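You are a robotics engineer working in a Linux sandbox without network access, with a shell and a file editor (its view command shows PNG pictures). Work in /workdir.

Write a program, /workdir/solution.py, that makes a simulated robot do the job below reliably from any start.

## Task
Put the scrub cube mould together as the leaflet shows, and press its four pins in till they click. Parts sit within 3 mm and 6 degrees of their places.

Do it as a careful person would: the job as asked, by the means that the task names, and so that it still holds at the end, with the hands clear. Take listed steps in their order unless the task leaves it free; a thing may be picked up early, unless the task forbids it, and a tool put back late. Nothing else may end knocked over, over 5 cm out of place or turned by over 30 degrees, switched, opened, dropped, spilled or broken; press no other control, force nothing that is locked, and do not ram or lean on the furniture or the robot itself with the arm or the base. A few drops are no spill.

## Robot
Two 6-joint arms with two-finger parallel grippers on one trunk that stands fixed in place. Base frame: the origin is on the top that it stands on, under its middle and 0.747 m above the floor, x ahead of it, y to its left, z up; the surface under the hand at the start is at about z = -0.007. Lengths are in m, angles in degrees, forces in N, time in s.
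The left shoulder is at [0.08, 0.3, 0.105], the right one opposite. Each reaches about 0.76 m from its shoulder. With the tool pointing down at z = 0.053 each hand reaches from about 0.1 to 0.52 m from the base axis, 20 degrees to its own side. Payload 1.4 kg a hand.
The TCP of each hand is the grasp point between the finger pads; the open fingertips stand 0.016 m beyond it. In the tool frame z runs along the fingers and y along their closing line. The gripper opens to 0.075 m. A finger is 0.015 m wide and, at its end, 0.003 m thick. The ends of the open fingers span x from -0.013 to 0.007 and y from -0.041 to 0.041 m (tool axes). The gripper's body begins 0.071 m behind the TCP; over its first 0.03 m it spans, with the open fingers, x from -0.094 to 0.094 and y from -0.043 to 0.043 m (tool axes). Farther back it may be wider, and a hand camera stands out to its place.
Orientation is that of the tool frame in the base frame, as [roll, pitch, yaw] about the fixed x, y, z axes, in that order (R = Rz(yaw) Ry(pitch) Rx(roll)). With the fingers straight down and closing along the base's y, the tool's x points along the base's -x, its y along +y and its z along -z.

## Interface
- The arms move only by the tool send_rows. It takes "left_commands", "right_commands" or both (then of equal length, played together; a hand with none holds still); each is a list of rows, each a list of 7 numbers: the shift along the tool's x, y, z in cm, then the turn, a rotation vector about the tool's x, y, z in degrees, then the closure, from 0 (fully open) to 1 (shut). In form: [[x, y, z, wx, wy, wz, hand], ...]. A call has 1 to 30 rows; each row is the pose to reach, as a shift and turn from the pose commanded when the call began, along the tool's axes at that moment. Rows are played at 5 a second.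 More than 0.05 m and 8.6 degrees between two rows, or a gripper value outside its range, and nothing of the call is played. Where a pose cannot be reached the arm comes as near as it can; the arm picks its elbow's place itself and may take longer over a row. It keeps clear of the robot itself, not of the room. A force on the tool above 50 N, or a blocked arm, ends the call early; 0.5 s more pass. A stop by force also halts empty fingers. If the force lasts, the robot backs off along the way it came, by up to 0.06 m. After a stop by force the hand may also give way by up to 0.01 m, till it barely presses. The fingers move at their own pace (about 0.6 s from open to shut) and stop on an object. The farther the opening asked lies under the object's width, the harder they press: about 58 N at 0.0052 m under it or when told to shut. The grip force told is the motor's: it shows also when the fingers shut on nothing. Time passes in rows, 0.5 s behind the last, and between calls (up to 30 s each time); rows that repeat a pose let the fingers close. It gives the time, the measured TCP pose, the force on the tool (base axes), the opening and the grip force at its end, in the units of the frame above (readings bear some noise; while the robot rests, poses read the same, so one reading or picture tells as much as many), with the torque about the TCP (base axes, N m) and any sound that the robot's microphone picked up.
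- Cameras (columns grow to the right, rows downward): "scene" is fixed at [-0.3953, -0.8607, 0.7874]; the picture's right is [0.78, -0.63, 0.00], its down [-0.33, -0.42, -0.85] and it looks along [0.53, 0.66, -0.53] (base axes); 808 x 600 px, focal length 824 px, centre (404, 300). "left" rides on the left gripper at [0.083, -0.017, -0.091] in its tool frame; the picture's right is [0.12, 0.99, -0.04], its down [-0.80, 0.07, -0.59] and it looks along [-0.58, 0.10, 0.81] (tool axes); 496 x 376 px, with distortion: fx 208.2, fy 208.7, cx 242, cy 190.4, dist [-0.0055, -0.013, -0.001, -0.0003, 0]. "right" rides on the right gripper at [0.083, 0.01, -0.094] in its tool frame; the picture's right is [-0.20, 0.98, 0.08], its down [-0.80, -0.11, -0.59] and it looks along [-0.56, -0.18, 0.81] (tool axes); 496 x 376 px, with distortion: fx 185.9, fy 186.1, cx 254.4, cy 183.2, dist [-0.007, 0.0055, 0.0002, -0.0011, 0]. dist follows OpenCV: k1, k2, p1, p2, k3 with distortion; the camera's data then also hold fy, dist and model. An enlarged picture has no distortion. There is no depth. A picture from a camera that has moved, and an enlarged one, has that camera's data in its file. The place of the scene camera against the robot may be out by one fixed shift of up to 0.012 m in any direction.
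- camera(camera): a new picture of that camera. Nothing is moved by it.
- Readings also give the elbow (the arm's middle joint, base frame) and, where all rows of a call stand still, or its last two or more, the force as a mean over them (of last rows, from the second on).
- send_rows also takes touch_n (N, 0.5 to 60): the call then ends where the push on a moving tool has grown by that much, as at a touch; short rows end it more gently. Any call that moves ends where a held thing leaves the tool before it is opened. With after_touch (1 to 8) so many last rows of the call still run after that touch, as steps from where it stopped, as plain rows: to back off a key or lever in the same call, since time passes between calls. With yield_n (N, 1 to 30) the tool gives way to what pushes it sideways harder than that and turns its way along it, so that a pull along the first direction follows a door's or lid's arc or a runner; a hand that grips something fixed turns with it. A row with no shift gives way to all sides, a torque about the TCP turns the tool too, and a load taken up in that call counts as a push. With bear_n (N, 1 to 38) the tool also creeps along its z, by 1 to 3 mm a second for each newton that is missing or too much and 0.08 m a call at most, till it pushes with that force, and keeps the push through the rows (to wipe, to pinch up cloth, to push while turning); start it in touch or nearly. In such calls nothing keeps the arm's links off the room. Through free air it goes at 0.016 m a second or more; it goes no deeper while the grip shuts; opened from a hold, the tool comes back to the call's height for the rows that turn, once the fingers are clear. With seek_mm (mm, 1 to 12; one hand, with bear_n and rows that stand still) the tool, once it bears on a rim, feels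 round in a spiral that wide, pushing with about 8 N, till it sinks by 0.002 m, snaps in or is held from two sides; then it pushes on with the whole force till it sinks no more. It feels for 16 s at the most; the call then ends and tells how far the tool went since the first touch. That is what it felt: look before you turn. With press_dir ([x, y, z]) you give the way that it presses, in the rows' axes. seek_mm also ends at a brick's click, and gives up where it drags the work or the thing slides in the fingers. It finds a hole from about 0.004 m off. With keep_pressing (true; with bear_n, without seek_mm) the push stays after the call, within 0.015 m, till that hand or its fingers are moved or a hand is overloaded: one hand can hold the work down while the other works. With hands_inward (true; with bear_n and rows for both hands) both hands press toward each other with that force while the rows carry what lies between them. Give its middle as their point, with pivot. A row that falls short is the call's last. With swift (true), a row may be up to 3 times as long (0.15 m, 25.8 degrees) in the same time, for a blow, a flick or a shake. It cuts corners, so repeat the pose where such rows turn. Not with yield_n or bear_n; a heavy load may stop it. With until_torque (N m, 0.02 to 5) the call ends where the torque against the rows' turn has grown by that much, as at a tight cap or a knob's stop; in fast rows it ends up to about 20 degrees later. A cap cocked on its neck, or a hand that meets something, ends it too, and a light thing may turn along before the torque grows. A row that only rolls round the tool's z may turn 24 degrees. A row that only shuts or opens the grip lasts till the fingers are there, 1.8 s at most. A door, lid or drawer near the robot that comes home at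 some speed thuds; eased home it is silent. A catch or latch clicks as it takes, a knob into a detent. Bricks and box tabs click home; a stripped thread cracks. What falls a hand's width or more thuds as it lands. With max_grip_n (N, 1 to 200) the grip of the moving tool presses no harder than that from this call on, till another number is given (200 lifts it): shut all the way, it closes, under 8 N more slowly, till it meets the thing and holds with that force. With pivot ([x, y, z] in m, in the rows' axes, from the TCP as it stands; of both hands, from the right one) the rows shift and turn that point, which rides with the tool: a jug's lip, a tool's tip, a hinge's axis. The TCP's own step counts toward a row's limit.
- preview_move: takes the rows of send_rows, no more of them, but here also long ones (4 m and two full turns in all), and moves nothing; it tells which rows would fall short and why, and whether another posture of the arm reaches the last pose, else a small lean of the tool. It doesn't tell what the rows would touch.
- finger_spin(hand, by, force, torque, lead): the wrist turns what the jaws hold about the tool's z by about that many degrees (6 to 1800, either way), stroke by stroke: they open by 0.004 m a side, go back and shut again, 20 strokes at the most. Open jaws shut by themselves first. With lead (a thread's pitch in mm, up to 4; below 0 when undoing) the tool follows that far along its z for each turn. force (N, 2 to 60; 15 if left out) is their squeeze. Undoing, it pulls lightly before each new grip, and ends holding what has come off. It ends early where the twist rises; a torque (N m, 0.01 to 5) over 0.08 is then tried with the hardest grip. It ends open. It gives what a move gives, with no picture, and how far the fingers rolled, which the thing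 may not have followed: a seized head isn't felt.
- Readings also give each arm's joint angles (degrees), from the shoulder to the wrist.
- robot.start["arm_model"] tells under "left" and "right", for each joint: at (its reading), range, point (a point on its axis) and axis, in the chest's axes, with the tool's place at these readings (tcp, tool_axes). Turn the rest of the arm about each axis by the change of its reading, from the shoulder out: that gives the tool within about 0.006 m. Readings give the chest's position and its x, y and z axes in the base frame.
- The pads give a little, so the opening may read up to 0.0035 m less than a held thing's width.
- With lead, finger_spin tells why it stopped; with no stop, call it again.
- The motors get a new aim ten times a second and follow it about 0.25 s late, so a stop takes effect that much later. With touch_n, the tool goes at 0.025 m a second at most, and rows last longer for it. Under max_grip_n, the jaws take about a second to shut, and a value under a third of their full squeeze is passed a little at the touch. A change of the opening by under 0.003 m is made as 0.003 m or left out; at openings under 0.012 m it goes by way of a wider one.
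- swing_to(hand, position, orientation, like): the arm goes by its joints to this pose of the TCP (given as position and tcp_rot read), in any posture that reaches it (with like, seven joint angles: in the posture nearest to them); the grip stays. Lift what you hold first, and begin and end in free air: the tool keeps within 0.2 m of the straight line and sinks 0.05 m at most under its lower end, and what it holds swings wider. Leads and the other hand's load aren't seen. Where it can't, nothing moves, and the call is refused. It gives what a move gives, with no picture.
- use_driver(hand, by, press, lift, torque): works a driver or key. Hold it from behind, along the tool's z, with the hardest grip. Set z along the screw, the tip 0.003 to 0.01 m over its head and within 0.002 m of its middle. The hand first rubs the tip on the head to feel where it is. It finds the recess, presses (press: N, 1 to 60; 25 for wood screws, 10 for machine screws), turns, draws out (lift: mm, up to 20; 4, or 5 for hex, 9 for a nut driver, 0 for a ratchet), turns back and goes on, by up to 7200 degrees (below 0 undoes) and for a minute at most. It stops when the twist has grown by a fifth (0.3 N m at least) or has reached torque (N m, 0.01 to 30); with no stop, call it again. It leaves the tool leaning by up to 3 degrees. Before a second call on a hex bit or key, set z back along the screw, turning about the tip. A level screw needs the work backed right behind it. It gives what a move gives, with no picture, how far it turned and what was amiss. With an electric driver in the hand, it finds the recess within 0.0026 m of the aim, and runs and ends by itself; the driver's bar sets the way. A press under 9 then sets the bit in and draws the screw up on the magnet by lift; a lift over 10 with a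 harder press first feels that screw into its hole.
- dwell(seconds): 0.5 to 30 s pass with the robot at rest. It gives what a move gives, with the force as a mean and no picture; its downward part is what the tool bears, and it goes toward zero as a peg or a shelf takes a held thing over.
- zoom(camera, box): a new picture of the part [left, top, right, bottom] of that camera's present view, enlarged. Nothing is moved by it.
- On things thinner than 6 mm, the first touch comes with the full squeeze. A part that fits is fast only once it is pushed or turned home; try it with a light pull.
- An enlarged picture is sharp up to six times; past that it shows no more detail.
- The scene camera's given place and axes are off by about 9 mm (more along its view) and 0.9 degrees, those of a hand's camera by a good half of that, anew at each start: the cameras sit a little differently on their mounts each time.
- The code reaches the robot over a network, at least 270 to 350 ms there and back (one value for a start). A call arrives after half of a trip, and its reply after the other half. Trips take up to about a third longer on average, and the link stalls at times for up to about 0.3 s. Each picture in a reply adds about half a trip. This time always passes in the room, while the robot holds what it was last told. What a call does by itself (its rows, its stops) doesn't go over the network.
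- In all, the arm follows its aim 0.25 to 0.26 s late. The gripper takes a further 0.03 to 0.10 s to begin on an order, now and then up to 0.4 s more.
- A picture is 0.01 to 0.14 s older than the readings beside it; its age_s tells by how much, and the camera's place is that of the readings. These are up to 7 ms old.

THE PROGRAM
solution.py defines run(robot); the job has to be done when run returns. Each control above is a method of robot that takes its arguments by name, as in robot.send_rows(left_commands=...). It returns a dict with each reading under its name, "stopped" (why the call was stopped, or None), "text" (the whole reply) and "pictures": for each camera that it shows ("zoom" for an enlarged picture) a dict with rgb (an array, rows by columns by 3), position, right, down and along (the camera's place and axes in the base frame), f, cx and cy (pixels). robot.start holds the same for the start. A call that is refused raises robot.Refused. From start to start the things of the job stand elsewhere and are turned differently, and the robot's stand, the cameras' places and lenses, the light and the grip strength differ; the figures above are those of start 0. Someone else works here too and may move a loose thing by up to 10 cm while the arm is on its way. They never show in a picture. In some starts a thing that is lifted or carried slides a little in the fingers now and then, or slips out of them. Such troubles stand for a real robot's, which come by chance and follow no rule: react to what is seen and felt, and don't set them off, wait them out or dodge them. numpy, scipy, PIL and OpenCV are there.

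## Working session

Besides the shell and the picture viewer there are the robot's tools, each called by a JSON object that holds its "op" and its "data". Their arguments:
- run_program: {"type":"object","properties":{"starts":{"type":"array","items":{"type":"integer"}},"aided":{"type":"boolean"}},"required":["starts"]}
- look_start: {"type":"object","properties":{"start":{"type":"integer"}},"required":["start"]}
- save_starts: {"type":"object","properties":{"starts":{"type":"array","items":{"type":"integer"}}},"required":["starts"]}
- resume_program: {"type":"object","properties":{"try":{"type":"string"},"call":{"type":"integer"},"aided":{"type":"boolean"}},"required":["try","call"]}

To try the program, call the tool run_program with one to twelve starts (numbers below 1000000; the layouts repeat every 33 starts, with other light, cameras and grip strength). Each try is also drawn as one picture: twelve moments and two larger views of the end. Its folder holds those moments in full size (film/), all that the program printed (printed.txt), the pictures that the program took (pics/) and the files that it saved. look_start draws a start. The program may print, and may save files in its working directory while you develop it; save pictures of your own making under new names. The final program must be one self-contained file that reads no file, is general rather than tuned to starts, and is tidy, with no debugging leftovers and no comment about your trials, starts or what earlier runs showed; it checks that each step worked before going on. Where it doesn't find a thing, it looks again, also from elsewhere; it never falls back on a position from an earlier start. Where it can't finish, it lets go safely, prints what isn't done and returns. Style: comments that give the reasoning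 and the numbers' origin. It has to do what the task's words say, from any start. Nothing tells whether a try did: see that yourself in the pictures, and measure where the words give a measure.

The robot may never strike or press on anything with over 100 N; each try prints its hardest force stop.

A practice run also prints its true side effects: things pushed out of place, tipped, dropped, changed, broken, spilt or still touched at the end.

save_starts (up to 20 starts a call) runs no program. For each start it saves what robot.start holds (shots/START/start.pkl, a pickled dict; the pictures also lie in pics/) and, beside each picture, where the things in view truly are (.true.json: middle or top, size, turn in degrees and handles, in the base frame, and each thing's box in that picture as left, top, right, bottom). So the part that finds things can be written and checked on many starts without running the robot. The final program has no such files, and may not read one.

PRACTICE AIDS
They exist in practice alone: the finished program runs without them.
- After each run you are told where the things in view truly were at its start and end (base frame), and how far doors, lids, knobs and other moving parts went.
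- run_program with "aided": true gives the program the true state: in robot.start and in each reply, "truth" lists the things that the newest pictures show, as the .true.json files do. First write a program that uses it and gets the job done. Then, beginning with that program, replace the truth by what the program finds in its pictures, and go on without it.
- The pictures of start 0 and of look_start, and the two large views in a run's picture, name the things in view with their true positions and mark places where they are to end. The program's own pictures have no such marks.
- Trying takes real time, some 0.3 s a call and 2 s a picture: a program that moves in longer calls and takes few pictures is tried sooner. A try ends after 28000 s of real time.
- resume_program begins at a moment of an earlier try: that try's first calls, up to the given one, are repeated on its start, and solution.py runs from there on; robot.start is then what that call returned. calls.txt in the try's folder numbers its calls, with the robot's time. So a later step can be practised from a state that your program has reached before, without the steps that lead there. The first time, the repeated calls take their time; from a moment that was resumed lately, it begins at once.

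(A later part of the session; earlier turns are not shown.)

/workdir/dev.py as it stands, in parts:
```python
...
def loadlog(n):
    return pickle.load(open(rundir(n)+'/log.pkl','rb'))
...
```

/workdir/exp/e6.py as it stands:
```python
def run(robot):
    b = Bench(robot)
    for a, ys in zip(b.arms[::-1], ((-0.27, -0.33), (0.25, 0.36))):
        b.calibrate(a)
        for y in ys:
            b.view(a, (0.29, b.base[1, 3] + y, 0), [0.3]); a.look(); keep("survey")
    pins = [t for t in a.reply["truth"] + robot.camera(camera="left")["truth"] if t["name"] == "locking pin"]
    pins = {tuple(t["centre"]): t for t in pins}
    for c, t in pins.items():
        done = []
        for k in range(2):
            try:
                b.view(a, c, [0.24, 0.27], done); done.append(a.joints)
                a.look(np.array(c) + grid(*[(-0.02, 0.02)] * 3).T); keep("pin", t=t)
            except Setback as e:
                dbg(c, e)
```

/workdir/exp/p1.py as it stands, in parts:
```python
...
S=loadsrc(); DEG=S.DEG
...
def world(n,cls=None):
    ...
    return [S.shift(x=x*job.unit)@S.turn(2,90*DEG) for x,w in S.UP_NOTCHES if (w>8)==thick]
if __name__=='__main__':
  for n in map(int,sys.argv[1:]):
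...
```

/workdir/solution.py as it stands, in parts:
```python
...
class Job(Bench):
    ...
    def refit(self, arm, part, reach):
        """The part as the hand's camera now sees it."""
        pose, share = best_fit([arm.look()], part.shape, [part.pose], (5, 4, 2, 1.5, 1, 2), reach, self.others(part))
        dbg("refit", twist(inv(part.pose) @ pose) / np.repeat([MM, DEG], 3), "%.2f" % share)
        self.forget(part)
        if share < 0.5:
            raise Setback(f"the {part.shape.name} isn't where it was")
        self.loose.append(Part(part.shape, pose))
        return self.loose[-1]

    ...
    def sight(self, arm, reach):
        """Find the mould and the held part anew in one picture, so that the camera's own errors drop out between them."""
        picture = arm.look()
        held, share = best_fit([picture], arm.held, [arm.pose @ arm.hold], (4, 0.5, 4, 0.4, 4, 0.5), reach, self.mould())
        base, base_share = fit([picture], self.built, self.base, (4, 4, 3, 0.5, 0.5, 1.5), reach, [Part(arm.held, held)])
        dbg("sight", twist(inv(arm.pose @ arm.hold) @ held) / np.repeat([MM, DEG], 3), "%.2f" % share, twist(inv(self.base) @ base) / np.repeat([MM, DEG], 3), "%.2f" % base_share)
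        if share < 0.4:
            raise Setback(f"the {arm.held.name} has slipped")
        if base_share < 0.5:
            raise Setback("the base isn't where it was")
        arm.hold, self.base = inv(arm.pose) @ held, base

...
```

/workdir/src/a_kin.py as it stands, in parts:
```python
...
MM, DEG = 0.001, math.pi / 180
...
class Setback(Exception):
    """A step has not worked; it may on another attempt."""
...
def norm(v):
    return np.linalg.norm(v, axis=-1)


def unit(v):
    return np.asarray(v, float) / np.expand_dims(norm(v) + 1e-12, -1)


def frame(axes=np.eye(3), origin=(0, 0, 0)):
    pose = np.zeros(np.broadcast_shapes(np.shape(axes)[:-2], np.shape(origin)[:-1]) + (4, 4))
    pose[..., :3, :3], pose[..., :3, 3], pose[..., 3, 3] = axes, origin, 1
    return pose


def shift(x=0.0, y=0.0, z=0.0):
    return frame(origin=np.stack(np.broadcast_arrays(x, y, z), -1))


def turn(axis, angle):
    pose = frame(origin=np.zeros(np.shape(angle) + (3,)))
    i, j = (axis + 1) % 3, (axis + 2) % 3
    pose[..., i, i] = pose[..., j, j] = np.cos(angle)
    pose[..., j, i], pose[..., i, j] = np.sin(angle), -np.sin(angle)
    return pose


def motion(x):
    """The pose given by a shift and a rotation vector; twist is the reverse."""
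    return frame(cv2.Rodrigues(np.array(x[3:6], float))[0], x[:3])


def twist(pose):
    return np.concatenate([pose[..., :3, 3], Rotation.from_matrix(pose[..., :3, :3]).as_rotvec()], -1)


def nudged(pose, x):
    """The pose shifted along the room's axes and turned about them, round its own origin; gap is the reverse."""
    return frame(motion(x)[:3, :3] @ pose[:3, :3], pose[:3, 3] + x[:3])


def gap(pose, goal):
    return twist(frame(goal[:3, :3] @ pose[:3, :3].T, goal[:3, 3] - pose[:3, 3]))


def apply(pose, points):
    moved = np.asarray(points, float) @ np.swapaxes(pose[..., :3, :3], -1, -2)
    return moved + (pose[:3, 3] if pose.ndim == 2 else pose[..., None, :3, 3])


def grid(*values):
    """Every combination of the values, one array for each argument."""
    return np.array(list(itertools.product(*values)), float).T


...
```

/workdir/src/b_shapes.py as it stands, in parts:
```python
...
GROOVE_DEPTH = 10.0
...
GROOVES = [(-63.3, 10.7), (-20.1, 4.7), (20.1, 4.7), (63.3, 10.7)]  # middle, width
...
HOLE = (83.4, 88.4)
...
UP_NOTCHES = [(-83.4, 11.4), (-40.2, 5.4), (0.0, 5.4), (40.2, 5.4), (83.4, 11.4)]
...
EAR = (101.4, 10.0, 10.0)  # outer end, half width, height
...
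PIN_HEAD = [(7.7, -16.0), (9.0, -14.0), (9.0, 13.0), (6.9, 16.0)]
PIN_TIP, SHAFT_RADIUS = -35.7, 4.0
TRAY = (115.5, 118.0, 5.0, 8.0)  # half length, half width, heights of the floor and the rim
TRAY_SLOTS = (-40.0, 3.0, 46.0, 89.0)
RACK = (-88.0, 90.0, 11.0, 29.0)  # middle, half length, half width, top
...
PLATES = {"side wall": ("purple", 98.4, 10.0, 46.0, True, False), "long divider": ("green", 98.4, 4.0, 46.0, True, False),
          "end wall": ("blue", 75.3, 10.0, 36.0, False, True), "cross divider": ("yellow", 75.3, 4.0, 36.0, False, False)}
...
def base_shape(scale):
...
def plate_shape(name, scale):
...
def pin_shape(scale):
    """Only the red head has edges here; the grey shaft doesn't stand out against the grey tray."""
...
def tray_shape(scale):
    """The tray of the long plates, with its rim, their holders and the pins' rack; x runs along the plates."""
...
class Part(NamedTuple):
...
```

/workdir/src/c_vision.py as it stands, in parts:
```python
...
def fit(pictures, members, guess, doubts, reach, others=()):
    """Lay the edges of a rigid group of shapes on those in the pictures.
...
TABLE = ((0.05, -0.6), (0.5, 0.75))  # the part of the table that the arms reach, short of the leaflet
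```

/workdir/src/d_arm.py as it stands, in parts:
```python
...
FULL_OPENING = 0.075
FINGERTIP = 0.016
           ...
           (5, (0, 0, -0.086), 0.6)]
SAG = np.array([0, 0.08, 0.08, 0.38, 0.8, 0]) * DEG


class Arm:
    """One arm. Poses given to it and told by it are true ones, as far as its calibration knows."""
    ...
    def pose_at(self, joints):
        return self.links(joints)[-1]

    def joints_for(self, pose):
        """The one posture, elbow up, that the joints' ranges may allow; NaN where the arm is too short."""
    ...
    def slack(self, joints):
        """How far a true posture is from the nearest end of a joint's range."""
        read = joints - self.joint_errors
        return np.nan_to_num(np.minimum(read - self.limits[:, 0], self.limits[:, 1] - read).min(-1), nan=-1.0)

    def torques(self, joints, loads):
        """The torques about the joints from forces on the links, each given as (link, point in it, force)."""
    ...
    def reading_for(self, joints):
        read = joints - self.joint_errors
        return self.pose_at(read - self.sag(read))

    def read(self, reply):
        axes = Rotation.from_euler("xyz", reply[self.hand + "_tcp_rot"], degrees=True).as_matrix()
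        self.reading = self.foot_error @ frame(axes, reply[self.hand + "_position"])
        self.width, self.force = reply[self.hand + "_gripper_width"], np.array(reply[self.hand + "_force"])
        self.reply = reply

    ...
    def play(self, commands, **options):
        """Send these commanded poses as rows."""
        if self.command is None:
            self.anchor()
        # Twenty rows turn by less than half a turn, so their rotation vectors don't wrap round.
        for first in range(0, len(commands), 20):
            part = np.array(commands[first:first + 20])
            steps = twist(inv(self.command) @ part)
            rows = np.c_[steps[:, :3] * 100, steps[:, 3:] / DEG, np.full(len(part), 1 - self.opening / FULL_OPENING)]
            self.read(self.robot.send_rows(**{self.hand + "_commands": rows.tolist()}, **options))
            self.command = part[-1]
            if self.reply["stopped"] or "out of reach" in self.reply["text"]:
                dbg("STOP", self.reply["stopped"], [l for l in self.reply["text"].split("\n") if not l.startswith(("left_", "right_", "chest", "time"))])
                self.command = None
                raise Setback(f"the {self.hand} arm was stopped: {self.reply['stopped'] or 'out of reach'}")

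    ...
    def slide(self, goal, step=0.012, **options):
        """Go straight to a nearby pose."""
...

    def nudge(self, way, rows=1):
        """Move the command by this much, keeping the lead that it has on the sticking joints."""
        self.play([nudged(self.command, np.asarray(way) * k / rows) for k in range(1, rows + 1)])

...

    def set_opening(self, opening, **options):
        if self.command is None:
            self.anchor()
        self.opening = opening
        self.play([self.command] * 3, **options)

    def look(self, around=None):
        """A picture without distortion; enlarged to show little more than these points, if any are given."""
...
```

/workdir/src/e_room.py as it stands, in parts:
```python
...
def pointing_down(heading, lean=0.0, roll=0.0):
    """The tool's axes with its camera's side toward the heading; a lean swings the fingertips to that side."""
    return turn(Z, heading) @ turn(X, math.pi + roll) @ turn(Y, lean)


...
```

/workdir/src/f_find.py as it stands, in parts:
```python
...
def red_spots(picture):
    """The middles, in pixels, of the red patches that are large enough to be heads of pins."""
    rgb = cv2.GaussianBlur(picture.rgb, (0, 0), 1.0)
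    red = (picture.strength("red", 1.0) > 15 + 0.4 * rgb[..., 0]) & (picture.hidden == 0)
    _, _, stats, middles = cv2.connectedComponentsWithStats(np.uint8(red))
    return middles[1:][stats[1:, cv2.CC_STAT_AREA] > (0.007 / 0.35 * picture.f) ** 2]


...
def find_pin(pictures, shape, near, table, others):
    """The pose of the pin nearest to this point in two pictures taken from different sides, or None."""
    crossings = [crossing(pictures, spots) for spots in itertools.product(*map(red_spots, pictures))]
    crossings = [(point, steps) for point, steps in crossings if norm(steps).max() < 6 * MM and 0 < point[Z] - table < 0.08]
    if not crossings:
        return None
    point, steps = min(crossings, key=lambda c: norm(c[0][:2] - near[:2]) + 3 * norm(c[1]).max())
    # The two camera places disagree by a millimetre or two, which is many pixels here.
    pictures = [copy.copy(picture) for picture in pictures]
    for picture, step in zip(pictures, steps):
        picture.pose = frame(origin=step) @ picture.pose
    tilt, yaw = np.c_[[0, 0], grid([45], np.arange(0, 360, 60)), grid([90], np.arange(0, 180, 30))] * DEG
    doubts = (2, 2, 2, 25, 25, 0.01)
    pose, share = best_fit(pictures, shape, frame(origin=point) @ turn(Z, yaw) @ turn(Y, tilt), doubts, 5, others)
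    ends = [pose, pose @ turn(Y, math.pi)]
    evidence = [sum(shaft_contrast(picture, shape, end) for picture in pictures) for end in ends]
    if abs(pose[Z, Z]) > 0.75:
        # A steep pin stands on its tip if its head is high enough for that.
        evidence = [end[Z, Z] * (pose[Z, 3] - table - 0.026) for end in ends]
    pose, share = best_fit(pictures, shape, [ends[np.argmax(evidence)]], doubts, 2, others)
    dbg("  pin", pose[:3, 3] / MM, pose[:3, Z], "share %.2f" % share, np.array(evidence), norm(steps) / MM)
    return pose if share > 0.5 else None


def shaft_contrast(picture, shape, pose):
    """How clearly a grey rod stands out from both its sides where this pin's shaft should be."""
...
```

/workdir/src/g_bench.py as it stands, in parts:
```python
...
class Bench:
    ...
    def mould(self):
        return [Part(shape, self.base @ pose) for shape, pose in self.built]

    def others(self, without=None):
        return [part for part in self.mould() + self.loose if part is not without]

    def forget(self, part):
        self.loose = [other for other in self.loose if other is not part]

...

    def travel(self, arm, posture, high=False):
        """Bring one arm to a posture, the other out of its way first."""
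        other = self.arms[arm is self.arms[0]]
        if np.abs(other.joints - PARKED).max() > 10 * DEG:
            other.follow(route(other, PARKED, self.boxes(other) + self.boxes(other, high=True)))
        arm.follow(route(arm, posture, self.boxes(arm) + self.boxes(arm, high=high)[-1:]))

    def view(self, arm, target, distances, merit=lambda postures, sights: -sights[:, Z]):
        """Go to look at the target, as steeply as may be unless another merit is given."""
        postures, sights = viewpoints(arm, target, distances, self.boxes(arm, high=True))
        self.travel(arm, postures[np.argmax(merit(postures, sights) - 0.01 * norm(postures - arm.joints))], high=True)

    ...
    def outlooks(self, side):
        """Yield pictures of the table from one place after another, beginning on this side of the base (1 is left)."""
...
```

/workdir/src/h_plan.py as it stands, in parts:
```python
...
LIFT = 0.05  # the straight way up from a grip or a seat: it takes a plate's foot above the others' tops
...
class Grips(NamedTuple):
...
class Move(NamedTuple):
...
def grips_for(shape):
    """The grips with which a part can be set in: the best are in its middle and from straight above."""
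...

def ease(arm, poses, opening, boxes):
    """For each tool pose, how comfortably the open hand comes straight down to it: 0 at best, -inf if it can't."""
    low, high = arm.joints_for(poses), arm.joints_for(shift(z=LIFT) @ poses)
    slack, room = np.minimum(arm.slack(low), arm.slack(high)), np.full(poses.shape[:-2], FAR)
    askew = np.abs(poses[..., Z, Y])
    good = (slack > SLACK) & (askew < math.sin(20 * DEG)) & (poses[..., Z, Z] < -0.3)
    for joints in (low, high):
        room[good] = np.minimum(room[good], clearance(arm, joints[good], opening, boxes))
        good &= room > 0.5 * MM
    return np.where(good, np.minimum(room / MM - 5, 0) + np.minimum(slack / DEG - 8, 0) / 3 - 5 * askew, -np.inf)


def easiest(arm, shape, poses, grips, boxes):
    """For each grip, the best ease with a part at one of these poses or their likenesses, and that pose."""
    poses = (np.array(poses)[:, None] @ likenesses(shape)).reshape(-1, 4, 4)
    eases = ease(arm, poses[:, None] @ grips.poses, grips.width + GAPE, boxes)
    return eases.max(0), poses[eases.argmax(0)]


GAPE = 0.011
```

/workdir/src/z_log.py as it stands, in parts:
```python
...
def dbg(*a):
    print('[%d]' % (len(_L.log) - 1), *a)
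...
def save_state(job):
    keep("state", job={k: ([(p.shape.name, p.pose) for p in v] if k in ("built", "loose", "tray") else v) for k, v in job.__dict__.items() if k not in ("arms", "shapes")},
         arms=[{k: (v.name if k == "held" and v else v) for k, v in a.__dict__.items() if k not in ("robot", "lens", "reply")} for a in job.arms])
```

```bash
cd /workdir && python3 - <<'E'
import re
p='src/d_arm.py'; s=open(p).read()
a=s.index('    def nudge(self'); b=s.index('    def set_opening')
s=s[:a]+'''    def rise(self, height, step=0.008):
        """Move the command up or down, keeping the lead that it has on the sticking joints."""
        count = math.ceil(abs(height) / step + 1e-6)
        self.play(shift(z=height * np.arange(1, count + 1) / count) @ self.command)

    def approach(self, command):
        """Come to a command from the same side each time: the joints then stick short of it by the same amount."""
        self.play(self.pose_at(self.joints_for(command) + np.outer((1, 1, 0.6, 0.25, 0, 0), RUN_UP)))

    def push(self, joints, forces):
        """Command the soft joints so far beyond this posture that the fingertips press down with each force in turn."""
        lead = self.torques(joints, [(6, (0, 0, FINGERTIP), (0, 0, -1))]) / STIFFNESS
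        self.play(self.pose_at(np.clip(joints + np.outer(forces, lead), *(self.limits + (DEG, -DEG)).T)))

'''+s[b:]
s=s.replace('''SAG = np.array([0, 0.08, 0.08, 0.38, 0.8, 0]) * DEG
''','''SAG = np.array([0, 0.08, 0.08, 0.38, 0.8, 0]) * DEG
STIFFNESS = np.array([80, 80, 80, 10, 10, 10])  # N m for each radian that a joint lags its command, measured by pressing
RUN_UP = np.array([1, -1.6, -1.6, 1, 0.8, 1]) * DEG  # twice the lag at which each joint sticks; it raises the tool
''')
open(p,'w').write(s)
p='src/h_plan.py'; s=open(p).read()
s=s.replace('''

GAPE = 0.011
''','')
s=s.replace('''PINCH = ''','''GAPE = 0.011  # by how much the open fingers are wider than the part
PINCH = ''')
s=s.replace('''def ease(arm''','''def side_grips(shape):
    """The grips that only carry a lying pin: across its head, or by its ends where it lies against something."""
    along, side, lean = grid((0, -8 * shape.unit, 8 * shape.unit), (-90 * DEG, 90 * DEG), np.arange(-30, 31, 10) * DEG)
    across = Grips(shift(z=along) @ pointing_down(0, side + lean) @ PINCH, -np.abs(along) / 0.01 - np.abs(lean) / (20 * DEG),
                   shape.thickness)
    spin, top, tip = np.arange(0, 360, 15) * DEG, PIN_HEAD[-1][1] * shape.unit, PIN_TIP * shape.unit
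    ends = shift(z=(top + tip) / 2) @ turn(X, np.array([-90, 90]) * DEG) @ PINCH
    return [across, Grips(ends, np.full(2, -4.0), top - tip)]


def ease(arm''').replace("spin, top, tip = np.arange(0, 360, 15) * DEG, ","top, tip = ")
open(p,'w').write(s)
p='src/f_find.py'; s=open(p).read()
s=s.replace('''    return pose if share > 0.5 else None


def shaft''','''    return unspun(pose) if share > 0.5 else None


def unspun(pose):
    """A pin's pose, turned about the pin's axis till its y is level."""
    x, y, z = pose[:3, Z]
    return frame(origin=pose[:3, 3]) @ turn(Z, math.atan2(y, x)) @ turn(Y, math.atan2(math.hypot(x, y), z))


def shaft''')
open(p,'w').write(s)
p='src/b_shapes.py'; s=open(p).read()
s=s.replace('''PIN_TIP, SHAFT_RADIUS = -35.7, 4.0
''','''PIN_TIP, SHAFT_RADIUS = -35.7, 4.0
PIN_PROUD = 6.0  # how far above its place a pin rests before it is pressed
''')
open(p,'w').write(s)
p='src/g_bench.py'; s=open(p).read()
s+='''
    def examine_pin(self, near):
        """Look closely from two sides at what seems to be a pin; gives it, or None."""
        arm, pictures = self.arms[int(near[Y] < 0)], []

        def apart(postures, sights):
            first = unit(near - pictures[0].pose[:3, 3])
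            return np.minimum(np.arccos(np.clip(sights @ first, -1, 1)), 40 * DEG) - sights[:, Z]

        for merit in ((), (apart,)):
            self.view(arm, near, (0.2, 0.24, 0.28), *merit)
            pictures.append(arm.look(near + grid(*[(-0.04, 0.04)] * 3).T))
        pose = find_pin(pictures, self.shapes["pin"], near, self.table, [part for part in self.others() if part.shape.name != "pin"])
        return None if pose is None else Part(self.shapes["pin"], pose)

    def survey_pins(self, count):
        """Look for pins until this many loose ones are known."""
        self.loose = [part for part in self.loose if part.shape.name != "pin"]
        for picture in self.outlooks(1):
            for spot in red_spots(picture):
                eye, ray = picture.pose[:3, 3], picture.ray(spot)
                near = eye + ray * (self.table + 0.025 - eye[Z]) / min(ray[Z], -0.01)
                known = np.reshape([part.pose[:3, 3] for part in self.others() if part.shape.name == "pin"], (-1, 3))
                if np.all(norm(np.cross(known - eye, ray)) > 0.014) and np.all((near[:2] > TABLE[0]) & (near[:2] < TABLE[1])):
                    try:
                        pin = self.examine_pin(near)
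                    except Setback as setback:
                        dbg("examine", near, setback)
                        continue
                    if pin is not None and np.all(norm(known - pin.pose[:3, 3]) > 0.014):
                        self.loose.append(pin)
            if len(self.loose_parts("pin")) >= count:
                return
'''
s=s.replace('''    def forget(self, part):''','''    def loose_parts(self, name):
        return [part for part in self.loose if part.shape.name == name]

    def forget(self, part):''')
open(p,'w').write(s)
E
cat > src/i_hands.py <<'E'


# ---------------------------------------------------------------- handling

HOVER = 0.004  # the gap at which a hand or its load is steered over the place where it is to go down


def steer(arm, measure, points, tolerance):
    """Bring the tool to the goal that measure gives from a new picture, till these points of it are near enough."""
    for _ in range(4):
        goal = measure()
        misses = apply(arm.pose, points) - apply(goal, points)
        dbg("   steer", misses.ravel() / MM)
        if norm(misses[:, :2]).max() < tolerance and np.abs(misses[:, Z]).max() < 3 * MM:
            return
        if norm(gap(arm.pose, goal)[:3]) > 0.02 or norm(gap(arm.pose, goal)[3:]) > 4 * DEG:
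            hover(arm, goal)
        else:
            arm.approach(nudged(arm.command, gap(arm.pose, goal)))


def hover(arm, goal):
    """Come to a pose close above things in the way in which steer will."""
    arm.slide(arm.pose_at(arm.joints_for(goal) + RUN_UP))
    arm.approach(arm.reading_for(arm.joints_for(goal)))


class Hands(Bench):
    def refit(self, arm, part, reach):
        """The loose part as the hand's camera now sees it."""
        pin = part.shape.name == "pin"
        picture = arm.look(part.pose[:3, 3] + grid(*[(-0.03, 0.03)] * 3).T if pin else None)
        attitude = frame(part.pose[:3, :3])
        place, share = fit([picture], [Part(part.shape, attitude)], frame(origin=part.pose[:3, 3]),
                           (4, 4, 0.3, 2, 2, 6) if pin else (4, 4, 2, 0.2, 0.2, 2), reach, self.others(part))
        dbg("refit", gap(part.pose, place @ attitude) / np.repeat([MM, DEG], 3), "%.2f" % share)
        if share < 0.5:
            raise Setback(f"the {part.shape.name} isn't where it was")
        return place @ attitude

    def pick(self, move):
        arm, part, shape = move.arm, move.part, move.part.shape
        tool = part.pose @ move.grip
        # The fingertips hover above the top of the part.
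        height = apply(part.pose, shape.points)[:, Z].max() - apply(tool, (0, 0, FINGERTIP))[Z] + 2 * HOVER
        self.travel(arm, arm.joints_for(shift(z=LIFT) @ tool), opening=move.width + GAPE)

        def measure(reach=2):
            part.pose[:] = self.refit(arm, part, reach)
            return shift(z=height) @ part.pose @ move.grip

        hover(arm, measure(6))
        steer(arm, measure, [(0, 0, FINGERTIP)], 1.2 * MM)
        arm.rise((part.pose @ move.grip)[Z, 3] - arm.pose[Z, 3])
        arm.set_opening(0.0)
        dbg("gripped", arm.width / MM, gap(part.pose @ move.grip, arm.pose) / np.repeat([MM, DEG], 3))
        if abs(arm.width - move.width) > 2.5 * MM:
            arm.set_opening(move.width + GAPE)
            raise Setback(f"the fingers haven't closed on the {shape.name} as they should")
        self.forget(part)
        arm.held, arm.hold = shape, inv(move.grip)
        arm.rise(LIFT)

    def let_go(self, arm):
        arm.slide(arm.pose)
        arm.set_opening(min(arm.width + GAPE, FULL_OPENING))
        arm.held = None
        arm.rise(LIFT)

    def sight(self, arm, reach):
        """Find the mould and the held part anew from one place, so that the camera's own errors drop out between them."""
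        picture, load = arm.look(), []
        if arm.held is not None:
            if arm.width < arm.held.thickness / 2:
                raise Setback(f"the {arm.held.name} has slipped out of the fingers")
            close = arm.look(apply(arm.pose @ arm.hold, 2 * arm.held.points)) if arm.held.name == "pin" else picture
            # Between the pads a part can only slide and turn in their plane.
            tool, share = fit([close], [Part(arm.held, arm.hold)], arm.pose, (3, 0.3, 3, 0.2, 4, 0.3), reach, self.mould())
            dbg("held", twist(inv(arm.pose) @ tool) / np.repeat([MM, DEG], 3), "%.2f" % share)
            if share < 0.4:
                raise Setback(f"the {arm.held.name} has slipped")
            arm.hold = inv(arm.pose) @ tool @ arm.hold
            load = [Part(arm.held, arm.pose @ arm.hold)]
        base, share = fit([picture], self.built, self.base, (4, 4, 3, 0.5, 0.5, 1.5), reach, load)
        dbg("mould", twist(inv(self.base) @ base) / np.repeat([MM, DEG], 3), "%.2f" % share)
        if share < 0.5:
            raise Setback("the base isn't where it was")
        self.base = base

    def place(self, arm, seat):
        """Set the held part into this seat of the mould."""
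        shape = arm.held
        if shape.name == "pin":
            ends, depth = np.array([(0, 0, PIN_TIP * self.unit)]), (PIN_HEAD[0][1] - PIN_TIP - PIN_PROUD) * self.unit
        else:
            ends = np.array([(-shape.half_length, 0, 0), (shape.half_length, 0, 0)])
            depth = (GROOVE_DEPTH if PLATES[shape.name][4] else PLATES[shape.name][3]) * self.unit

        def goal(height, aside=(0, 0)):
            pose = self.base @ shift(z=height) @ seat @ inv(arm.hold)
            across = unit(pose[:3, Y] * (1, 1, 0))
            return frame(origin=MM * (aside[0] * np.cross(across, (0, 0, 1)) + aside[1] * across)) @ pose

        def measure(aside):
            self.sight(arm, 2)
            return goal(depth + HOVER, aside)

        def height():
            dbg("   at", (apply(inv(self.base @ seat) @ arm.pose @ arm.hold, ends) - ends).ravel() / MM, arm.force)
            return (apply(inv(self.base @ seat) @ arm.pose @ arm.hold, ends) - ends)[:, Z]

        self.travel(arm, arm.joints_for(goal(LIFT)))
        self.sight(arm, 6)
        for aside in [(0, 0), (2.5, 0), (-2.5, 0), (5, 0), (-5, 0)] if shape.name == "pin" else [(0, 0), (0, 0), (0, 1), (0, -1), (1.5, 0), (-1.5, 0)]:
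            hover(arm, goal(depth + HOVER, aside))
            steer(arm, lambda: measure(aside), apply(arm.hold, ends), 0.7 * MM)
            arm.rise(-height().mean() - 0.005, 0.003)
            self.sight(arm, 3)
            if height().max() < 4 * MM:
                self.let_go(arm)
                self.built.append(Part(shape, seat))
                return
            arm.slide(shift(z=depth + HOVER - height().min()) @ arm.pose)
        raise Setback(f"the {shape.name} doesn't go in")

    def lay_down(self, arm, pose):
        """Lay the held pin on the tray."""
        part = Part(arm.held, unspun(pose))
        self.travel(arm, arm.joints_for(shift(z=LIFT) @ pose @ inv(arm.hold)))
        arm.rise(0.012 - LIFT)
        arm.rise(-0.016, 0.003)
        dbg("laid", gap(pose @ inv(arm.hold), arm.pose)[:3] / MM, arm.force)
        self.let_go(arm)
        self.loose.append(part)

    def press(self, pin):
        """Push a pin that stands in its hole home with the shut fingertips."""
        top = shift(z=PIN_HEAD[-1][1] * self.unit + 2 * MM) @ pointing_down(0) @ shift(-1.5 * MM, 0, -FINGERTIP)
        touch = Grips(top[None], np.zeros(1), -GAPE)
        (best,), (pose,), arm = max(((*easiest(arm, pin.shape, [self.base @ pin.pose], touch, self.boxes(arm)[:-1 + 0 * 1] if False else hulls_free(self, arm, pin)), arm)
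                                     for arm in self.arms), key=lambda choice: choice[0][0] - norm(choice[1][0, :3, 3] - choice[2].shoulder[:3, 3]))
        if best == -np.inf:
            raise Setback("no hand reaches the pin's top")
        tool = inv(self.base) @ pose @ top
        self.travel(arm, arm.joints_for(shift(z=LIFT) @ self.base @ tool), opening=0.0)

        def measure(reach=2):
            self.sight(arm, reach)
            return shift(z=2 * HOVER) @ self.base @ tool

        hover(arm, measure(6))
        steer(arm, measure, [(0, 0, FINGERTIP)], 1.0 * MM)
        arm.look(apply(self.base @ pin.pose, 2 * pin.shape.points))
        arm.rise(-2 * HOVER - 2 * MM, 0.003)
        joints, clicked = arm.joints_for(arm.command), False
        for force in range(3, 46, 3):
            arm.push(joints, (force - 1.5, force))
            clicked = "click" in arm.reply["text"]
            dbg("push", force, gap(self.base @ tool, arm.pose) / np.repeat([MM, DEG], 3), arm.force, [l for l in arm.reply["text"].split("\n") if not l.startswith(("left", "right", "chest", "time"))])
            if clicked:
                break
        arm.push(joints, np.linspace(force, 0, 6))
        arm.rise(LIFT)
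        arm.look(apply(self.base @ pin.pose, 2 * pin.shape.points))
        if not clicked:
            raise Setback("the pin hasn't clicked")
        pin.pose[Z, 3] -= PIN_PROUD * self.unit


def hulls_free(self, arm, pin):
    built = self.built
    self.built = [part for part in built if part is not pin]
    boxes = self.boxes(arm)
    self.built = built
    return boxes
E
cat > src/j_job.py <<'E'


# ---------------------------------------------------------------- the job

class Job(Hands):
    def open_seats(self, name):
        """Where the leaflet has parts of this kind that are still missing, in the base's frame."""
        if name == "pin":
            seats = shift(*(grid((-1, 1), (-1, 1)).T * HOLE * self.unit).T, (EAR[2] - PIN_HEAD[0][1] + PIN_PROUD) * self.unit)
        elif PLATES[name][4]:
            seats = [shift(0, y * self.unit, -GROOVE_DEPTH * self.unit) for y, width in GROOVES if 0 < width - PLATES[name][2] < 2]
        else:
            seats = [shift(x=x * self.unit) @ turn(Z, 90 * DEG) for x, width in UP_NOTCHES if 0 < width - PLATES[name][2] < 2]
        taken = [part.pose for part in self.built if part.shape.name == name]
        return [seat for seat in seats if all(norm(seat[:2, 3] - pose[:2, 3]) > 0.01 for pose in taken)]

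    def moves(self, parts, goals, grips):
        """For each goal, the best way to bring one of the parts there with one of these grips."""
        shape, moves = parts[0].shape, [[] for _ in goals]
        for arm in self.arms:
            picks = [easiest(arm, shape, [part.pose], grips, self.boxes(arm, part)) for part in parts]
            for goal, choices in zip(goals, moves):
                put, ends = easiest(arm, shape, [goal], grips, self.boxes(arm, parts[0] if len(parts) == 1 else None))
                for part, (take, starts) in zip(parts, picks):
                    k = np.argmax(grips.merits + take + put)
                    spin = inv(part.pose) @ starts[k]
                    choices.append(Move((grips.merits + take + put)[k], arm, part, spin @ grips.poses[k], grips.width, ends[k] @ inv(spin)))
        return [max(choices, key=lambda move: move.merit) for choices in moves]

    def better_lie(self, pins, seats):
        """The best move of a lying pin to a place on the tray from which it can be stood in one of the seats."""
        arm, shape = self.arms[0], pins[0].shape
        grips = grips_for(shape)
        merits = grips.merits + easiest(arm, shape, seats, grips, self.boxes(arm))[0]
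        steep = np.isfinite(merits) & (grips.poses[:, Z, Z] > -0.72)
        grips = Grips(grips.poses[steep], merits[steep], grips.width)
        x, y, yaw = grid((-80, 0, 80), (-45, -18, 24, 67), np.arange(0, 360, 15) * DEG)
        lies = self.tray[0].pose @ shift(x * self.unit, y * self.unit, TRAY[2] * self.unit + shape.thickness / 2) @ turn(Z, yaw) @ turn(Y, 90 * DEG)
        moves = []
        for pin in pins:
            boxes = self.boxes(arm, pin)
            tools = lies[:, None, None] @ turn(Z, np.array([[0], [math.pi]])) @ grips.poses
            then = (ease(arm, tools, grips.width + GAPE, boxes) + grips.merits).max((1, 2), initial=-np.inf)
            axis = apply(lies, np.outer(np.linspace(PIN_TIP, 16, 6), (0, 0, self.unit)))
            for pose, low, high in boxes:
                if apply(pose, high)[Z] > self.table + 0.012:
                    local = apply(inv(pose), axis)
                    then[norm(local - np.clip(local, low, high)).min(1) < 0.016] = -np.inf
            best = np.argsort(-then)[:6]
            for carry in side_grips(shape):
                moves += [move._replace(merit=move.merit + merit) for move, merit in zip(self.moves([pin], lies[best], carry), then[best])]
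        return max(moves, key=lambda move: move.merit)

    def add(self, name):
        """Bring one more part of this kind to the mould, or a step nearer to it."""
        parts, seats = self.loose_parts(name), [self.base @ seat for seat in self.open_seats(name)]
        # The seat that is hardest to serve gets the first choice of the parts.
        moves = [move for move in self.moves(parts, seats, grips_for(self.shapes[name])) if move.merit > -np.inf]
        if moves:
            move = min(moves, key=lambda move: move.merit)
            dbg("MOVE", name, move.arm.hand, "%.1f" % move.merit, move.part.pose[:3, 3] / MM, "lean", round(math.acos(-move.grip[Z, Z]) / DEG), (inv(self.base) @ move.goal)[:3, 3] / MM)
            seat = inv(self.base) @ move.goal
            self.pick(move)
            self.place(move.arm, seat)
            return
        move = self.better_lie(parts, seats) if name == "pin" else None
        if move is None or move.merit == -np.inf:
            raise Setback(f"no arm can carry a {name} to its place")
        dbg("RELAY", move.arm.hand, "%.1f" % move.merit, move.part.pose[:3, 3] / MM, move.width / MM, move.goal[:3, 3] / MM, move.goal[:3, Z])
        self.pick(move)
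        self.lay_down(move.arm, move.goal)
E
python3 - <<'E'
p='/workdir/src/g_bench.py'; s=open(p).read()
s=s.replace('''    def travel(self, arm, posture, high=False):
        """Bring one arm to a posture, the other out of its way first."""
''','''    def travel(self, arm, posture, high=False, opening=None):
        """Bring one arm to a posture, the other out of its way first."""
        if opening is not None:
            arm.opening = opening
''')
open(p,'w').write(s)
p='/workdir/src/i_hands.py'; s=open(p).read()
s=s.replace("self.boxes(arm)[:-1 + 0 * 1] if False else hulls_free(self, arm, pin)","self.boxes(arm)").replace("self.unit + 2 * MM) @ pointing_down(0)","self.unit + HOVER) @ pointing_down(0)")
s=s.replace("return shift(z=2 * HOVER) @ self.base @ tool","return shift(z=HOVER) @ self.base @ tool").replace("arm.rise(-2 * HOVER - 2 * MM, 0.003)","arm.rise(-2 * HOVER, 0.003)")
s=s[:s.index('\n\ndef hulls_free')]
open(p,'w').write(s)
E
cat > mkresume.py <<'E'
"""usage: mkresume.py rundir call -> prints python that defines restore(robot)"""
import sys,pickle,base64
from dev import *
log,notes=loadlog(sys.argv[1]); call=int(sys.argv[2])
st=[k for i,n,k in notes if n=='state' and i==call][-1]
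start=st.get('start') or {k:v for k,v in log[0][2].items() if k!='truth'}
start=dict(start); start['pictures']={k:{a:b for a,b in v.items() if a!='rgb'} for k,v in start['pictures'].items()}
print('''

def restore(robot):
    import base64, pickle, types
    start, st = pickle.loads(base64.b64decode(%r))
    for v in start['pictures'].values(): v['rgb'] = np.zeros((376, 496, 3), np.uint8)
    job = Job(types.SimpleNamespace(start=start))
    sc = st['job']['unit'] / MM
    job.shapes = {"pin": pin_shape(sc), **{n: plate_shape(n, sc) for n in PLATES}}
    sh = dict(job.shapes, base=base_shape(sc), tray=tray_shape(sc))
    for k, v in st['job'].items(): setattr(job, k, [Part(sh[n], p) for n, p in v] if k in ("built", "loose", "tray") else v)
    for a, d in zip(job.arms, st['arms']):
        a.__dict__.update(d); a.robot = robot; a.held = sh.get(a.held)
    return job
''' % base64.b64encode(pickle.dumps((start,st))))
E
cat > exp/e8.py <<'E'


def run(robot):
    job = restore(robot)
    job.survey_pins(4)
    save_state(job)
    for _ in range(8):
        if not job.open_seats("pin"): break
        n = len(job.built)
        job.add("pin")
        save_state(job)
        if len(job.built) > n:
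            try: job.press(job.built[-1])
            except Setback as e: dbg("SETBACK", e)
E
python3 mkresume.py runs/011_start12 361 > exp/res.py && ./build.sh src/[a-y]_*.py exp/res.py exp/e8.py && cat > exp/fake.py <<'E'
"""kinematic dry run: no pictures; perception is bypassed"""
import sys,time; sys.path.insert(0,'exp')
from p1 import *
from scipy.spatial.transform import Rotation as R
class Fake:
    class Refused(Exception): pass
    def __init__(s,start):
        s.start=start; s.state=dict(start); s.calls=0; s.rows=0; s.obj=0
        s.cmd={h:S.frame(R.from_euler('xyz',start[h+'_tcp_rot'],degrees=True).as_matrix(),start[h+'_position']) for h in('left','right')}
    def reply(s):
        s.calls+=1
        for h,c in s.cmd.items(): s.state[h+'_position']=c[:3,3]; s.state[h+'_tcp_rot']=R.from_matrix(c[:3,:3]).as_euler('xyz',degrees=True)
        return dict(s.state,stopped=None,text='click')
    def swing_to(s,**k): return s.reply()
    def send_rows(s,**k):
        for h in s.cmd:
            if h+'_commands' in k:
                prev=np.eye(4); assert 1<=len(k[h+'_commands'])<=30
                for row in np.array(k[h+'_commands']):
                    m=S.motion(np.r_[row[:3]/100,row[3:6]*DEG]); t=S.twist(S.inv(prev)@m); prev=m; s.rows+=1
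                    assert S.norm(t[:3])<.05 and S.norm(t[3:])<8.6*DEG and 0<=row[6]<=1,(t,row)
                    a=s.arms[h]; assert a.slack(a.joints_for(s.cmd[h]@m))>0,('limit',a.joints_for(s.cmd[h]@m)/DEG)
                s.cmd[h]=s.cmd[h]@m; s.state[h+'_gripper_width']=max((1-row[6])*.075,s.obj)
        return s.reply()
def dry(n,pins,plates=True):
    job,g=world(n,S.Job); rb=Fake(job.arms[0].robot.start); rb.arms={a.hand:a for a in job.arms}
    for a in job.arms: a.robot=rb; a.look=lambda *x:None
    job.refit=lambda arm,part,reach:part.pose.copy(); job.sight=lambda arm,reach:None
    pick=job.pick
    def pk(move): rb.obj=move.width; pick(move)
    job.pick=pk
    for name in S.PLATES:
        while job.open_seats(name):
            if plates: job.add(name)
            else: job.built.append(S.Part(job.shapes[name],job.open_seats(name)[0]))
    job.loose=[S.Part(job.shapes['pin'],p) for p in pins(job,g)]
    while job.loose:
        k=len(job.built); job.add('pin')
        if len(job.built)>k: rb.obj=0; job.press(job.built[-1])
    print(n,'calls',rb.calls,'rows',rb.rows)
def somepins(job,g):
    out=[]
    for t in g('locking pin'):
        p=S.shift(*t['centre'])@S.turn(2,t['yaw']*DEG)@S.turn(1,t['tilt']*DEG)@S.shift(z=9.85*job.unit); out.append(p)
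    return out
if __name__=='__main__':
    S.dbg=lambda *a: print(*a) if a[0] in('MOVE','RELAY') else None
    np.set_printoptions(precision=1)
    for n in map(int,sys.argv[1:]):
        t0=time.time(); dry(n,somepins); print('%.0fs'%(time.time()-t0))
E
python3 exp/fake.py 12
```

```text
MOVE side wall left -0.5 [370. 227.   3.] lean 10 [ -0.   63.4 -10. ]
MOVE side wall left -0.0 [413. 224.   3.] lean 0 [ -0.  -63.4 -10. ]
MOVE long divider left -0.5 [284. 234.   3.] lean 10 [ -0.   20.1 -10. ]
MOVE long divider left -0.2 [327. 230.   3.] lean 0 [ -0.  -20.1 -10. ]
MOVE end wall right -1.3 [ 340. -330.    3.] lean 20 [83.5  0.   0. ]
MOVE end wall right -1.3 [ 388. -336.    3.] lean 20 [-83.5  -0.    0. ]
MOVE cross divider right -1.3 [ 211. -316.    3.] lean 20 [-40.2   0.    0. ]
MOVE cross divider right -1.3 [ 254. -321.    3.] lean 20 [0. 0. 0.]
MOVE cross divider right -1.3 [ 296. -325.    3.] lean 20 [40.2  0.   0. ]
MOVE pin right -1.0 [230.  162.   41.9] lean 20 [83.5 88.5 32. ]
MOVE pin left -0.5 [234.  212.   41.9] lean 10 [-83.5  88.5  32. ]
RELAY left -12.0 [303.7 364.3   9.3] 18.018292682926827 [300.4 151.4  12. ] [0.6 0.8 0. ]
MOVE pin left -10.3 [300.4 151.4  12. ] lean 62 [ 83.5 -88.5  32. ]Traceback (most recent call last):
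  File "/workdir/exp/fake.py", line 50, in <module>
    t0=time.time(); dry(n,somepins); print('%.0fs'%(time.time()-t0))
                    ~~~^^^^^^^^^^^^
  File "/workdir/exp/fake.py", line 38, in dry
    k=len(job.built); job.add('pin')
                      ~~~~~~~^^^^^^^
  File "src/j_job.py", line 68, in add
    raise Setback(f"no arm can carry a {name} to its place")
sol.Setback: no arm can carry a pin to its place
```

```bash
cd /workdir && cat exp/k7.py | head -40; python3 exp/k7.py 2>&1 | cut -c1-200 | tail -40
```

```text
import sys,time; sys.path.insert(0,'.')
from dev import *
S=loadsrc(); globals().update({k:v for k,v in S.__dict__.items() if k[0]!='_' and k!='notes'})
np.set_printoptions(precision=2); L=[]; S.dbg=lambda *a:L.append(a)
for s in (12,18,5,27):
    log,notes=loadlog('runs/010_start%d'%s); P=pics(S,log,notes); c=[k for i,n,k in notes if n=='calib'][-1]; sh=pin_shape(c['scale']); tb=[t for t in alltruth(log) if t['name']=='mould base'][0]
    N=[(i,k) for i,n,k in notes if n=='pin']
    for (i,k),(j,_) in zip(N[::2],N[1::2]):
            t=k['t']; t0=time.time(); near=np.array(t['centre'])+c['base'][:3,3]-tb['centre']
            pose=find_pin([P[i],P[j]],sh,near,c['base'][2,3]-18*sh.unit,[])
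            if pose is None: print(s,i,None); continue
            e=apply(pose,(0,0,-9.85*sh.unit))-c['base'][:3,3]+(0,0,9*sh.unit)-(np.array(t['centre'])-tb['centre'])
            print(s,i,(e*1000).round(1),'tilt %d/%d'%(math.acos(pose[2,2])/DEG,t['tilt']),*L[-1][3:],'ang %d'%(math.acos(unit(near-P[i].pose[:3,3])@unit(near-P[j].pose[:3,3]))/DEG),'%.1fs'%(time.time()-t0))
12 55 [-3.9  1.5 -6.6] tilt 90/90 share 0.70 [0.96 0.03] [1.91 1.91] ang 18 0.3s
12 59 [-5.3  2.7 -0.4] tilt 96/100 share 0.83 [0.03 0.  ] [0.25 0.25] ang 8 0.3s
12 64 [-2.8  3.2 -6.3] tilt 7/0 share 0.86 [ 0.01 -0.01] [1.31 1.31] ang 8 0.3s
12 70 [-2.  -1.7 -2.3] tilt 7/0 share 0.91 [ 0.02 -0.02] [1.45 1.45] ang 13 0.3s
18 59 [4.4 4.8 1.8] tilt 93/91 share 0.66 [0.85 0.04] [0.49 0.49] ang 19 0.3s
18 63 [3.1 4.7 1. ] tilt 96/102 share 0.90 [0.2 0. ] [0.13 0.13] ang 12 0.3s
18 71 [2.6 1.9 5.2] tilt 2/0 share 0.68 [ 0.02 -0.02] [0.46 0.46] ang 25 0.3s
5 57 [-1.3  3.2 -2.9] tilt 94/90 share 0.91 [0.02 0.33] [0.3 0.3] ang 12 0.3s
5 63 [-3.3  4.9 -0.5] tilt 94/90 share 0.90 [0.68 0.  ] [0.22 0.22] ang 21 0.3s
5 71 [-2.5  3.7 -1.2] tilt 87/90 share 0.80 [0.43 0.03] [0.12 0.12] ang 29 0.3s
5 75 [-1.1  2.   7.6] tilt 4/0 share 0.91 [ 0.03 -0.03] [0.64 0.64] ang 10 0.3s
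27 57 [-3.   2.5  0.5] tilt 93/92 share 0.89 [0.96 0.01] [0.5 0.5] ang 10 0.3s
27 61 [-0.7  1.9 -0.7] tilt 3/4 share 0.79 [ 0.02 -0.02] [0.06 0.06] ang 31 0.3s
27 68 [-0.8 -0.4 -1.4] tilt 2/0 share 0.80 [ 0.02 -0.02] [0.6 0.6] ang 14 0.3s
```

```bash
cd /workdir && sed -i "s/'tilt %d\/%d'%(math.acos(pose\[2,2\])\/DEG,t\['tilt'\])/'tilt %d\/%d'%(math.acos(pose[2,2])\/DEG,t['tilt']),'yaw %d\/%d'%(math.atan2(pose[1,2],pose[0,2])\/DEG,t['yaw'])/" exp/k7.py && python3 exp/k7.py | cut -c1-70; python3 - <<'E'
import json
for t in json.load(open('/workdir/shots/12/pics/000_left.true.json'))['things']:
    if t['name']=='locking pin': print(t)
E
```

```text
12 55 [-3.9  1.5 -6.6] tilt 90/90 yaw 81/172 share 0.70 [0.96 0.03] [1
12 59 [-5.3  2.7 -0.4] tilt 96/100 yaw 114/26 share 0.83 [0.03 0.  ] [
12 64 [-2.8  3.2 -6.3] tilt 7/0 yaw -56/-94 share 0.86 [ 0.01 -0.01] [
12 70 [-2.  -1.7 -2.3] tilt 7/0 yaw 54/-94 share 0.91 [ 0.02 -0.02] [1
18 59 [4.4 4.8 1.8] tilt 93/91 yaw 0/-84 share 0.66 [0.85 0.04] [0.49 
18 63 [3.1 4.7 1. ] tilt 96/102 yaw 75/136 share 0.90 [0.2 0. ] [0.13 
18 71 [2.6 1.9 5.2] tilt 2/0 yaw 104/-87 share 0.68 [ 0.02 -0.02] [0.4
5 57 [-1.3  3.2 -2.9] tilt 94/90 yaw -103/76 share 0.91 [0.02 0.33] [0
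5 63 [-3.3  4.9 -0.5] tilt 94/90 yaw -4/85 share 0.90 [0.68 0.  ] [0.2
5 71 [-2.5  3.7 -1.2] tilt 87/90 yaw 61/-28 share 0.80 [0.43 0.03] [0.
5 75 [-1.1  2.   7.6] tilt 4/0 yaw -27/-96 share 0.91 [ 0.03 -0.03] [0
27 57 [-3.   2.5  0.5] tilt 93/92 yaw 83/8 share 0.89 [0.96 0.01] [0.5
27 61 [-0.7  1.9 -0.7] tilt 3/4 yaw -34/178 share 0.79 [ 0.02 -0.02] [
27 68 [-0.8 -0.4 -1.4] tilt 2/0 yaw 62/-95 share 0.80 [ 0.02 -0.02] [0
{'name': 'locking pin', 'centre': [0.191, 0.31, 0.007], 'size': [0.018, 0.018, 0.051], 'yaw': 172.0, 'tilt': 90, 'foot_top_z': [-0.004, 0.017]}
{'name': 'locking pin', 'centre': [0.295, 0.36, 0.011], 'size': [0.018, 0.018, 0.051], 'yaw': 26.0, 'tilt': 100, 'foot_top_z': [-0.004, 0.025], 'box': [321, -7, 396, 35]}
{'name': 'locking pin', 'centre': [0.234, 0.212, 0.032], 'size': [0.018, 0.018, 0.051], 'yaw': -94.0, 'tilt': 0, 'foot_top_z': [0.007, 0.058]}
{'name': 'locking pin', 'centre': [0.23, 0.162, 0.032], 'size': [0.018, 0.018, 0.051], 'yaw': -94.0, 'tilt': 0, 'foot_top_z': [0.007, 0.058]}
```

{"op": "resume_program", "data": {"try": "011_start12", "call": 361, "aided": true}}

```text
start 12: the program ran to its end; ended at 676 s after 43 calls; force stops 0; side effects: mould pin3 is still touched; picture: runs/012_start12/film.png
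truly, at the start (base frame, m): side wall middle [0.37, 0.227, 0.026], turned -94.0 degrees; side wall middle [0.413, 0.224, 0.026], turned 86.0 degrees; long divider middle [0.284, 0.234, 0.026], turned -94.0 degrees; long divider middle [0.327, 0.23, 0.026], turned -94.0 degrees; end wall middle [0.34, -0.33, 0.021], turned 84.0 degrees; end wall middle [0.388, -0.336, 0.021], turned 84.0 degrees; cross divider middle [0.211, -0.316, 0.021], turned 84.0 degrees; cross divider middle [0.254, -0.321, 0.021], turned 102.0 degrees; cross divider middle [0.296, -0.325, 0.021], turned 84.0 degrees; locking pin middle [0.191, 0.31, 0.007], turned 172.0 degrees; locking pin middle [0.295, 0.36, 0.011], turned 26.0 degrees; locking pin middle [0.234, 0.212, 0.032], turned -94.0 degrees; locking pin middle [0.23, 0.162, 0.032], turned -94.0 degrees; mould end tray middle [0.3, -0.326, 0.007], turned -96.0 degrees; mould side tray middle [0.324, 0.23, 0.012], turned -94.0 degrees; card pack middle [0.611, -0.301, 0.013], turned -97.0 degrees
truly, at the end (base frame, m): side wall middle [0.229, -0.018, 0.029], turned 86.0 degrees; side wall middle [0.355, -0.028, 0.029], turned -94.0 degrees; long divider middle [0.312, -0.024, 0.029], turned 86.0 degrees; long divider middle [0.272, -0.021, 0.029], turned 86.0 degrees; end wall middle [0.286, -0.106, 0.034], turned -5.0 degrees; end wall middle [0.299, 0.06, 0.034], turned -5.0 degrees; cross divider middle [0.296, 0.017, 0.034], turned -4.0 degrees; cross divider middle [0.293, -0.023, 0.034], turned 175.0 degrees; cross divider middle [0.29, -0.063, 0.034], turned -4.0 degrees; locking pin middle [0.191, 0.31, 0.007], turned 172.0 degrees; locking pin middle [0.294, 0.36, 0.01], turned 27.0 degrees; locking pin middle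 [0.233, 0.212, 0.032], turned -95.0 degrees; locking pin middle [0.374, -0.109, 0.094], turned 131.0 degrees; mould base middle [0.292, -0.023, 0.007], turned -94.0 degrees; cube mould leaflet middle [0.571, -0.011, 0.13], turned -93.0 degrees; mould end tray middle [0.302, -0.326, 0.007], turned -96.0 degrees
```

```bash
cd /workdir && cut -c1-220 runs/012_start12/printed.txt
```

```text
[9]   pin [223.75 160.14  37.96] [-0.01  0.01  1.  ] share 0.95 [ 0.02 -0.02] [0.26 0.26]
[14]   pin [228.62 211.95  47.46] [0.05 0.04 1.  ] share 0.76 [ 0.03 -0.03] [0.34 0.34]
[18]   pin [281.12 371.1    3.68] [-0.41  0.89 -0.22] share 0.83 [0.24 0.06] [0.05 0.05]
[23]   pin [184.17 320.12   5.69] [0.17 0.98 0.1 ] share 0.66 [0.94 0.01] [3.21 3.21]
[23] MOVE pin right -1.0 [223.75 160.14  37.96] lean 20 [83.82 88.85 32.16]
[29] refit [4.72 3.15 0.04 1.45 1.05 2.99] 0.99
[32] refit [ 1.67 -0.61  0.04  0.33  0.45 -1.95] 0.98
[32]    steer [-3.33  1.03  2.98]
[34] refit [ 0.11 -0.21  0.02  0.18  0.08  0.54] 0.98
[34]    steer [1.91 0.64 0.87]
[36] refit [ 0.02  0.33  0.04  0.1   0.16 -0.48] 0.98
[36]    steer [-0.58 -1.01 -1.63]
[38] gripped 17.0 [-0.49 -2.73 -4.93 -0.8   0.03  0.48]
[43] held [ -4.97  -0.16   4.93   0.03 -16.32  -0.01] 0.38
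CRASH Traceback (most recent call last):
  File "solution.py", line 1460, in run
    _run(L)
    ~~~~^^^
  File "solution.py", line 1419, in run
    job.add("pin")
    ~~~~~~~^^^^^^^
  File "solution.py", line 1387, in add
    self.place(move.arm, seat)
    ~~~~~~~~~~^^^^^^^^^^^^^^^^
  File "solution.py", line 1269, in place
    self.sight(arm, 6)
    ~~~~~~~~~~^^^^^^^^
  File "solution.py", line 1237, in sight
    raise Setback(f"the {arm.held.name} has slipped")
<run_path>.Setback: the pin has slipped

wall 120 cpu 5 calls 44
                                                                                                                                                                                                                            
```

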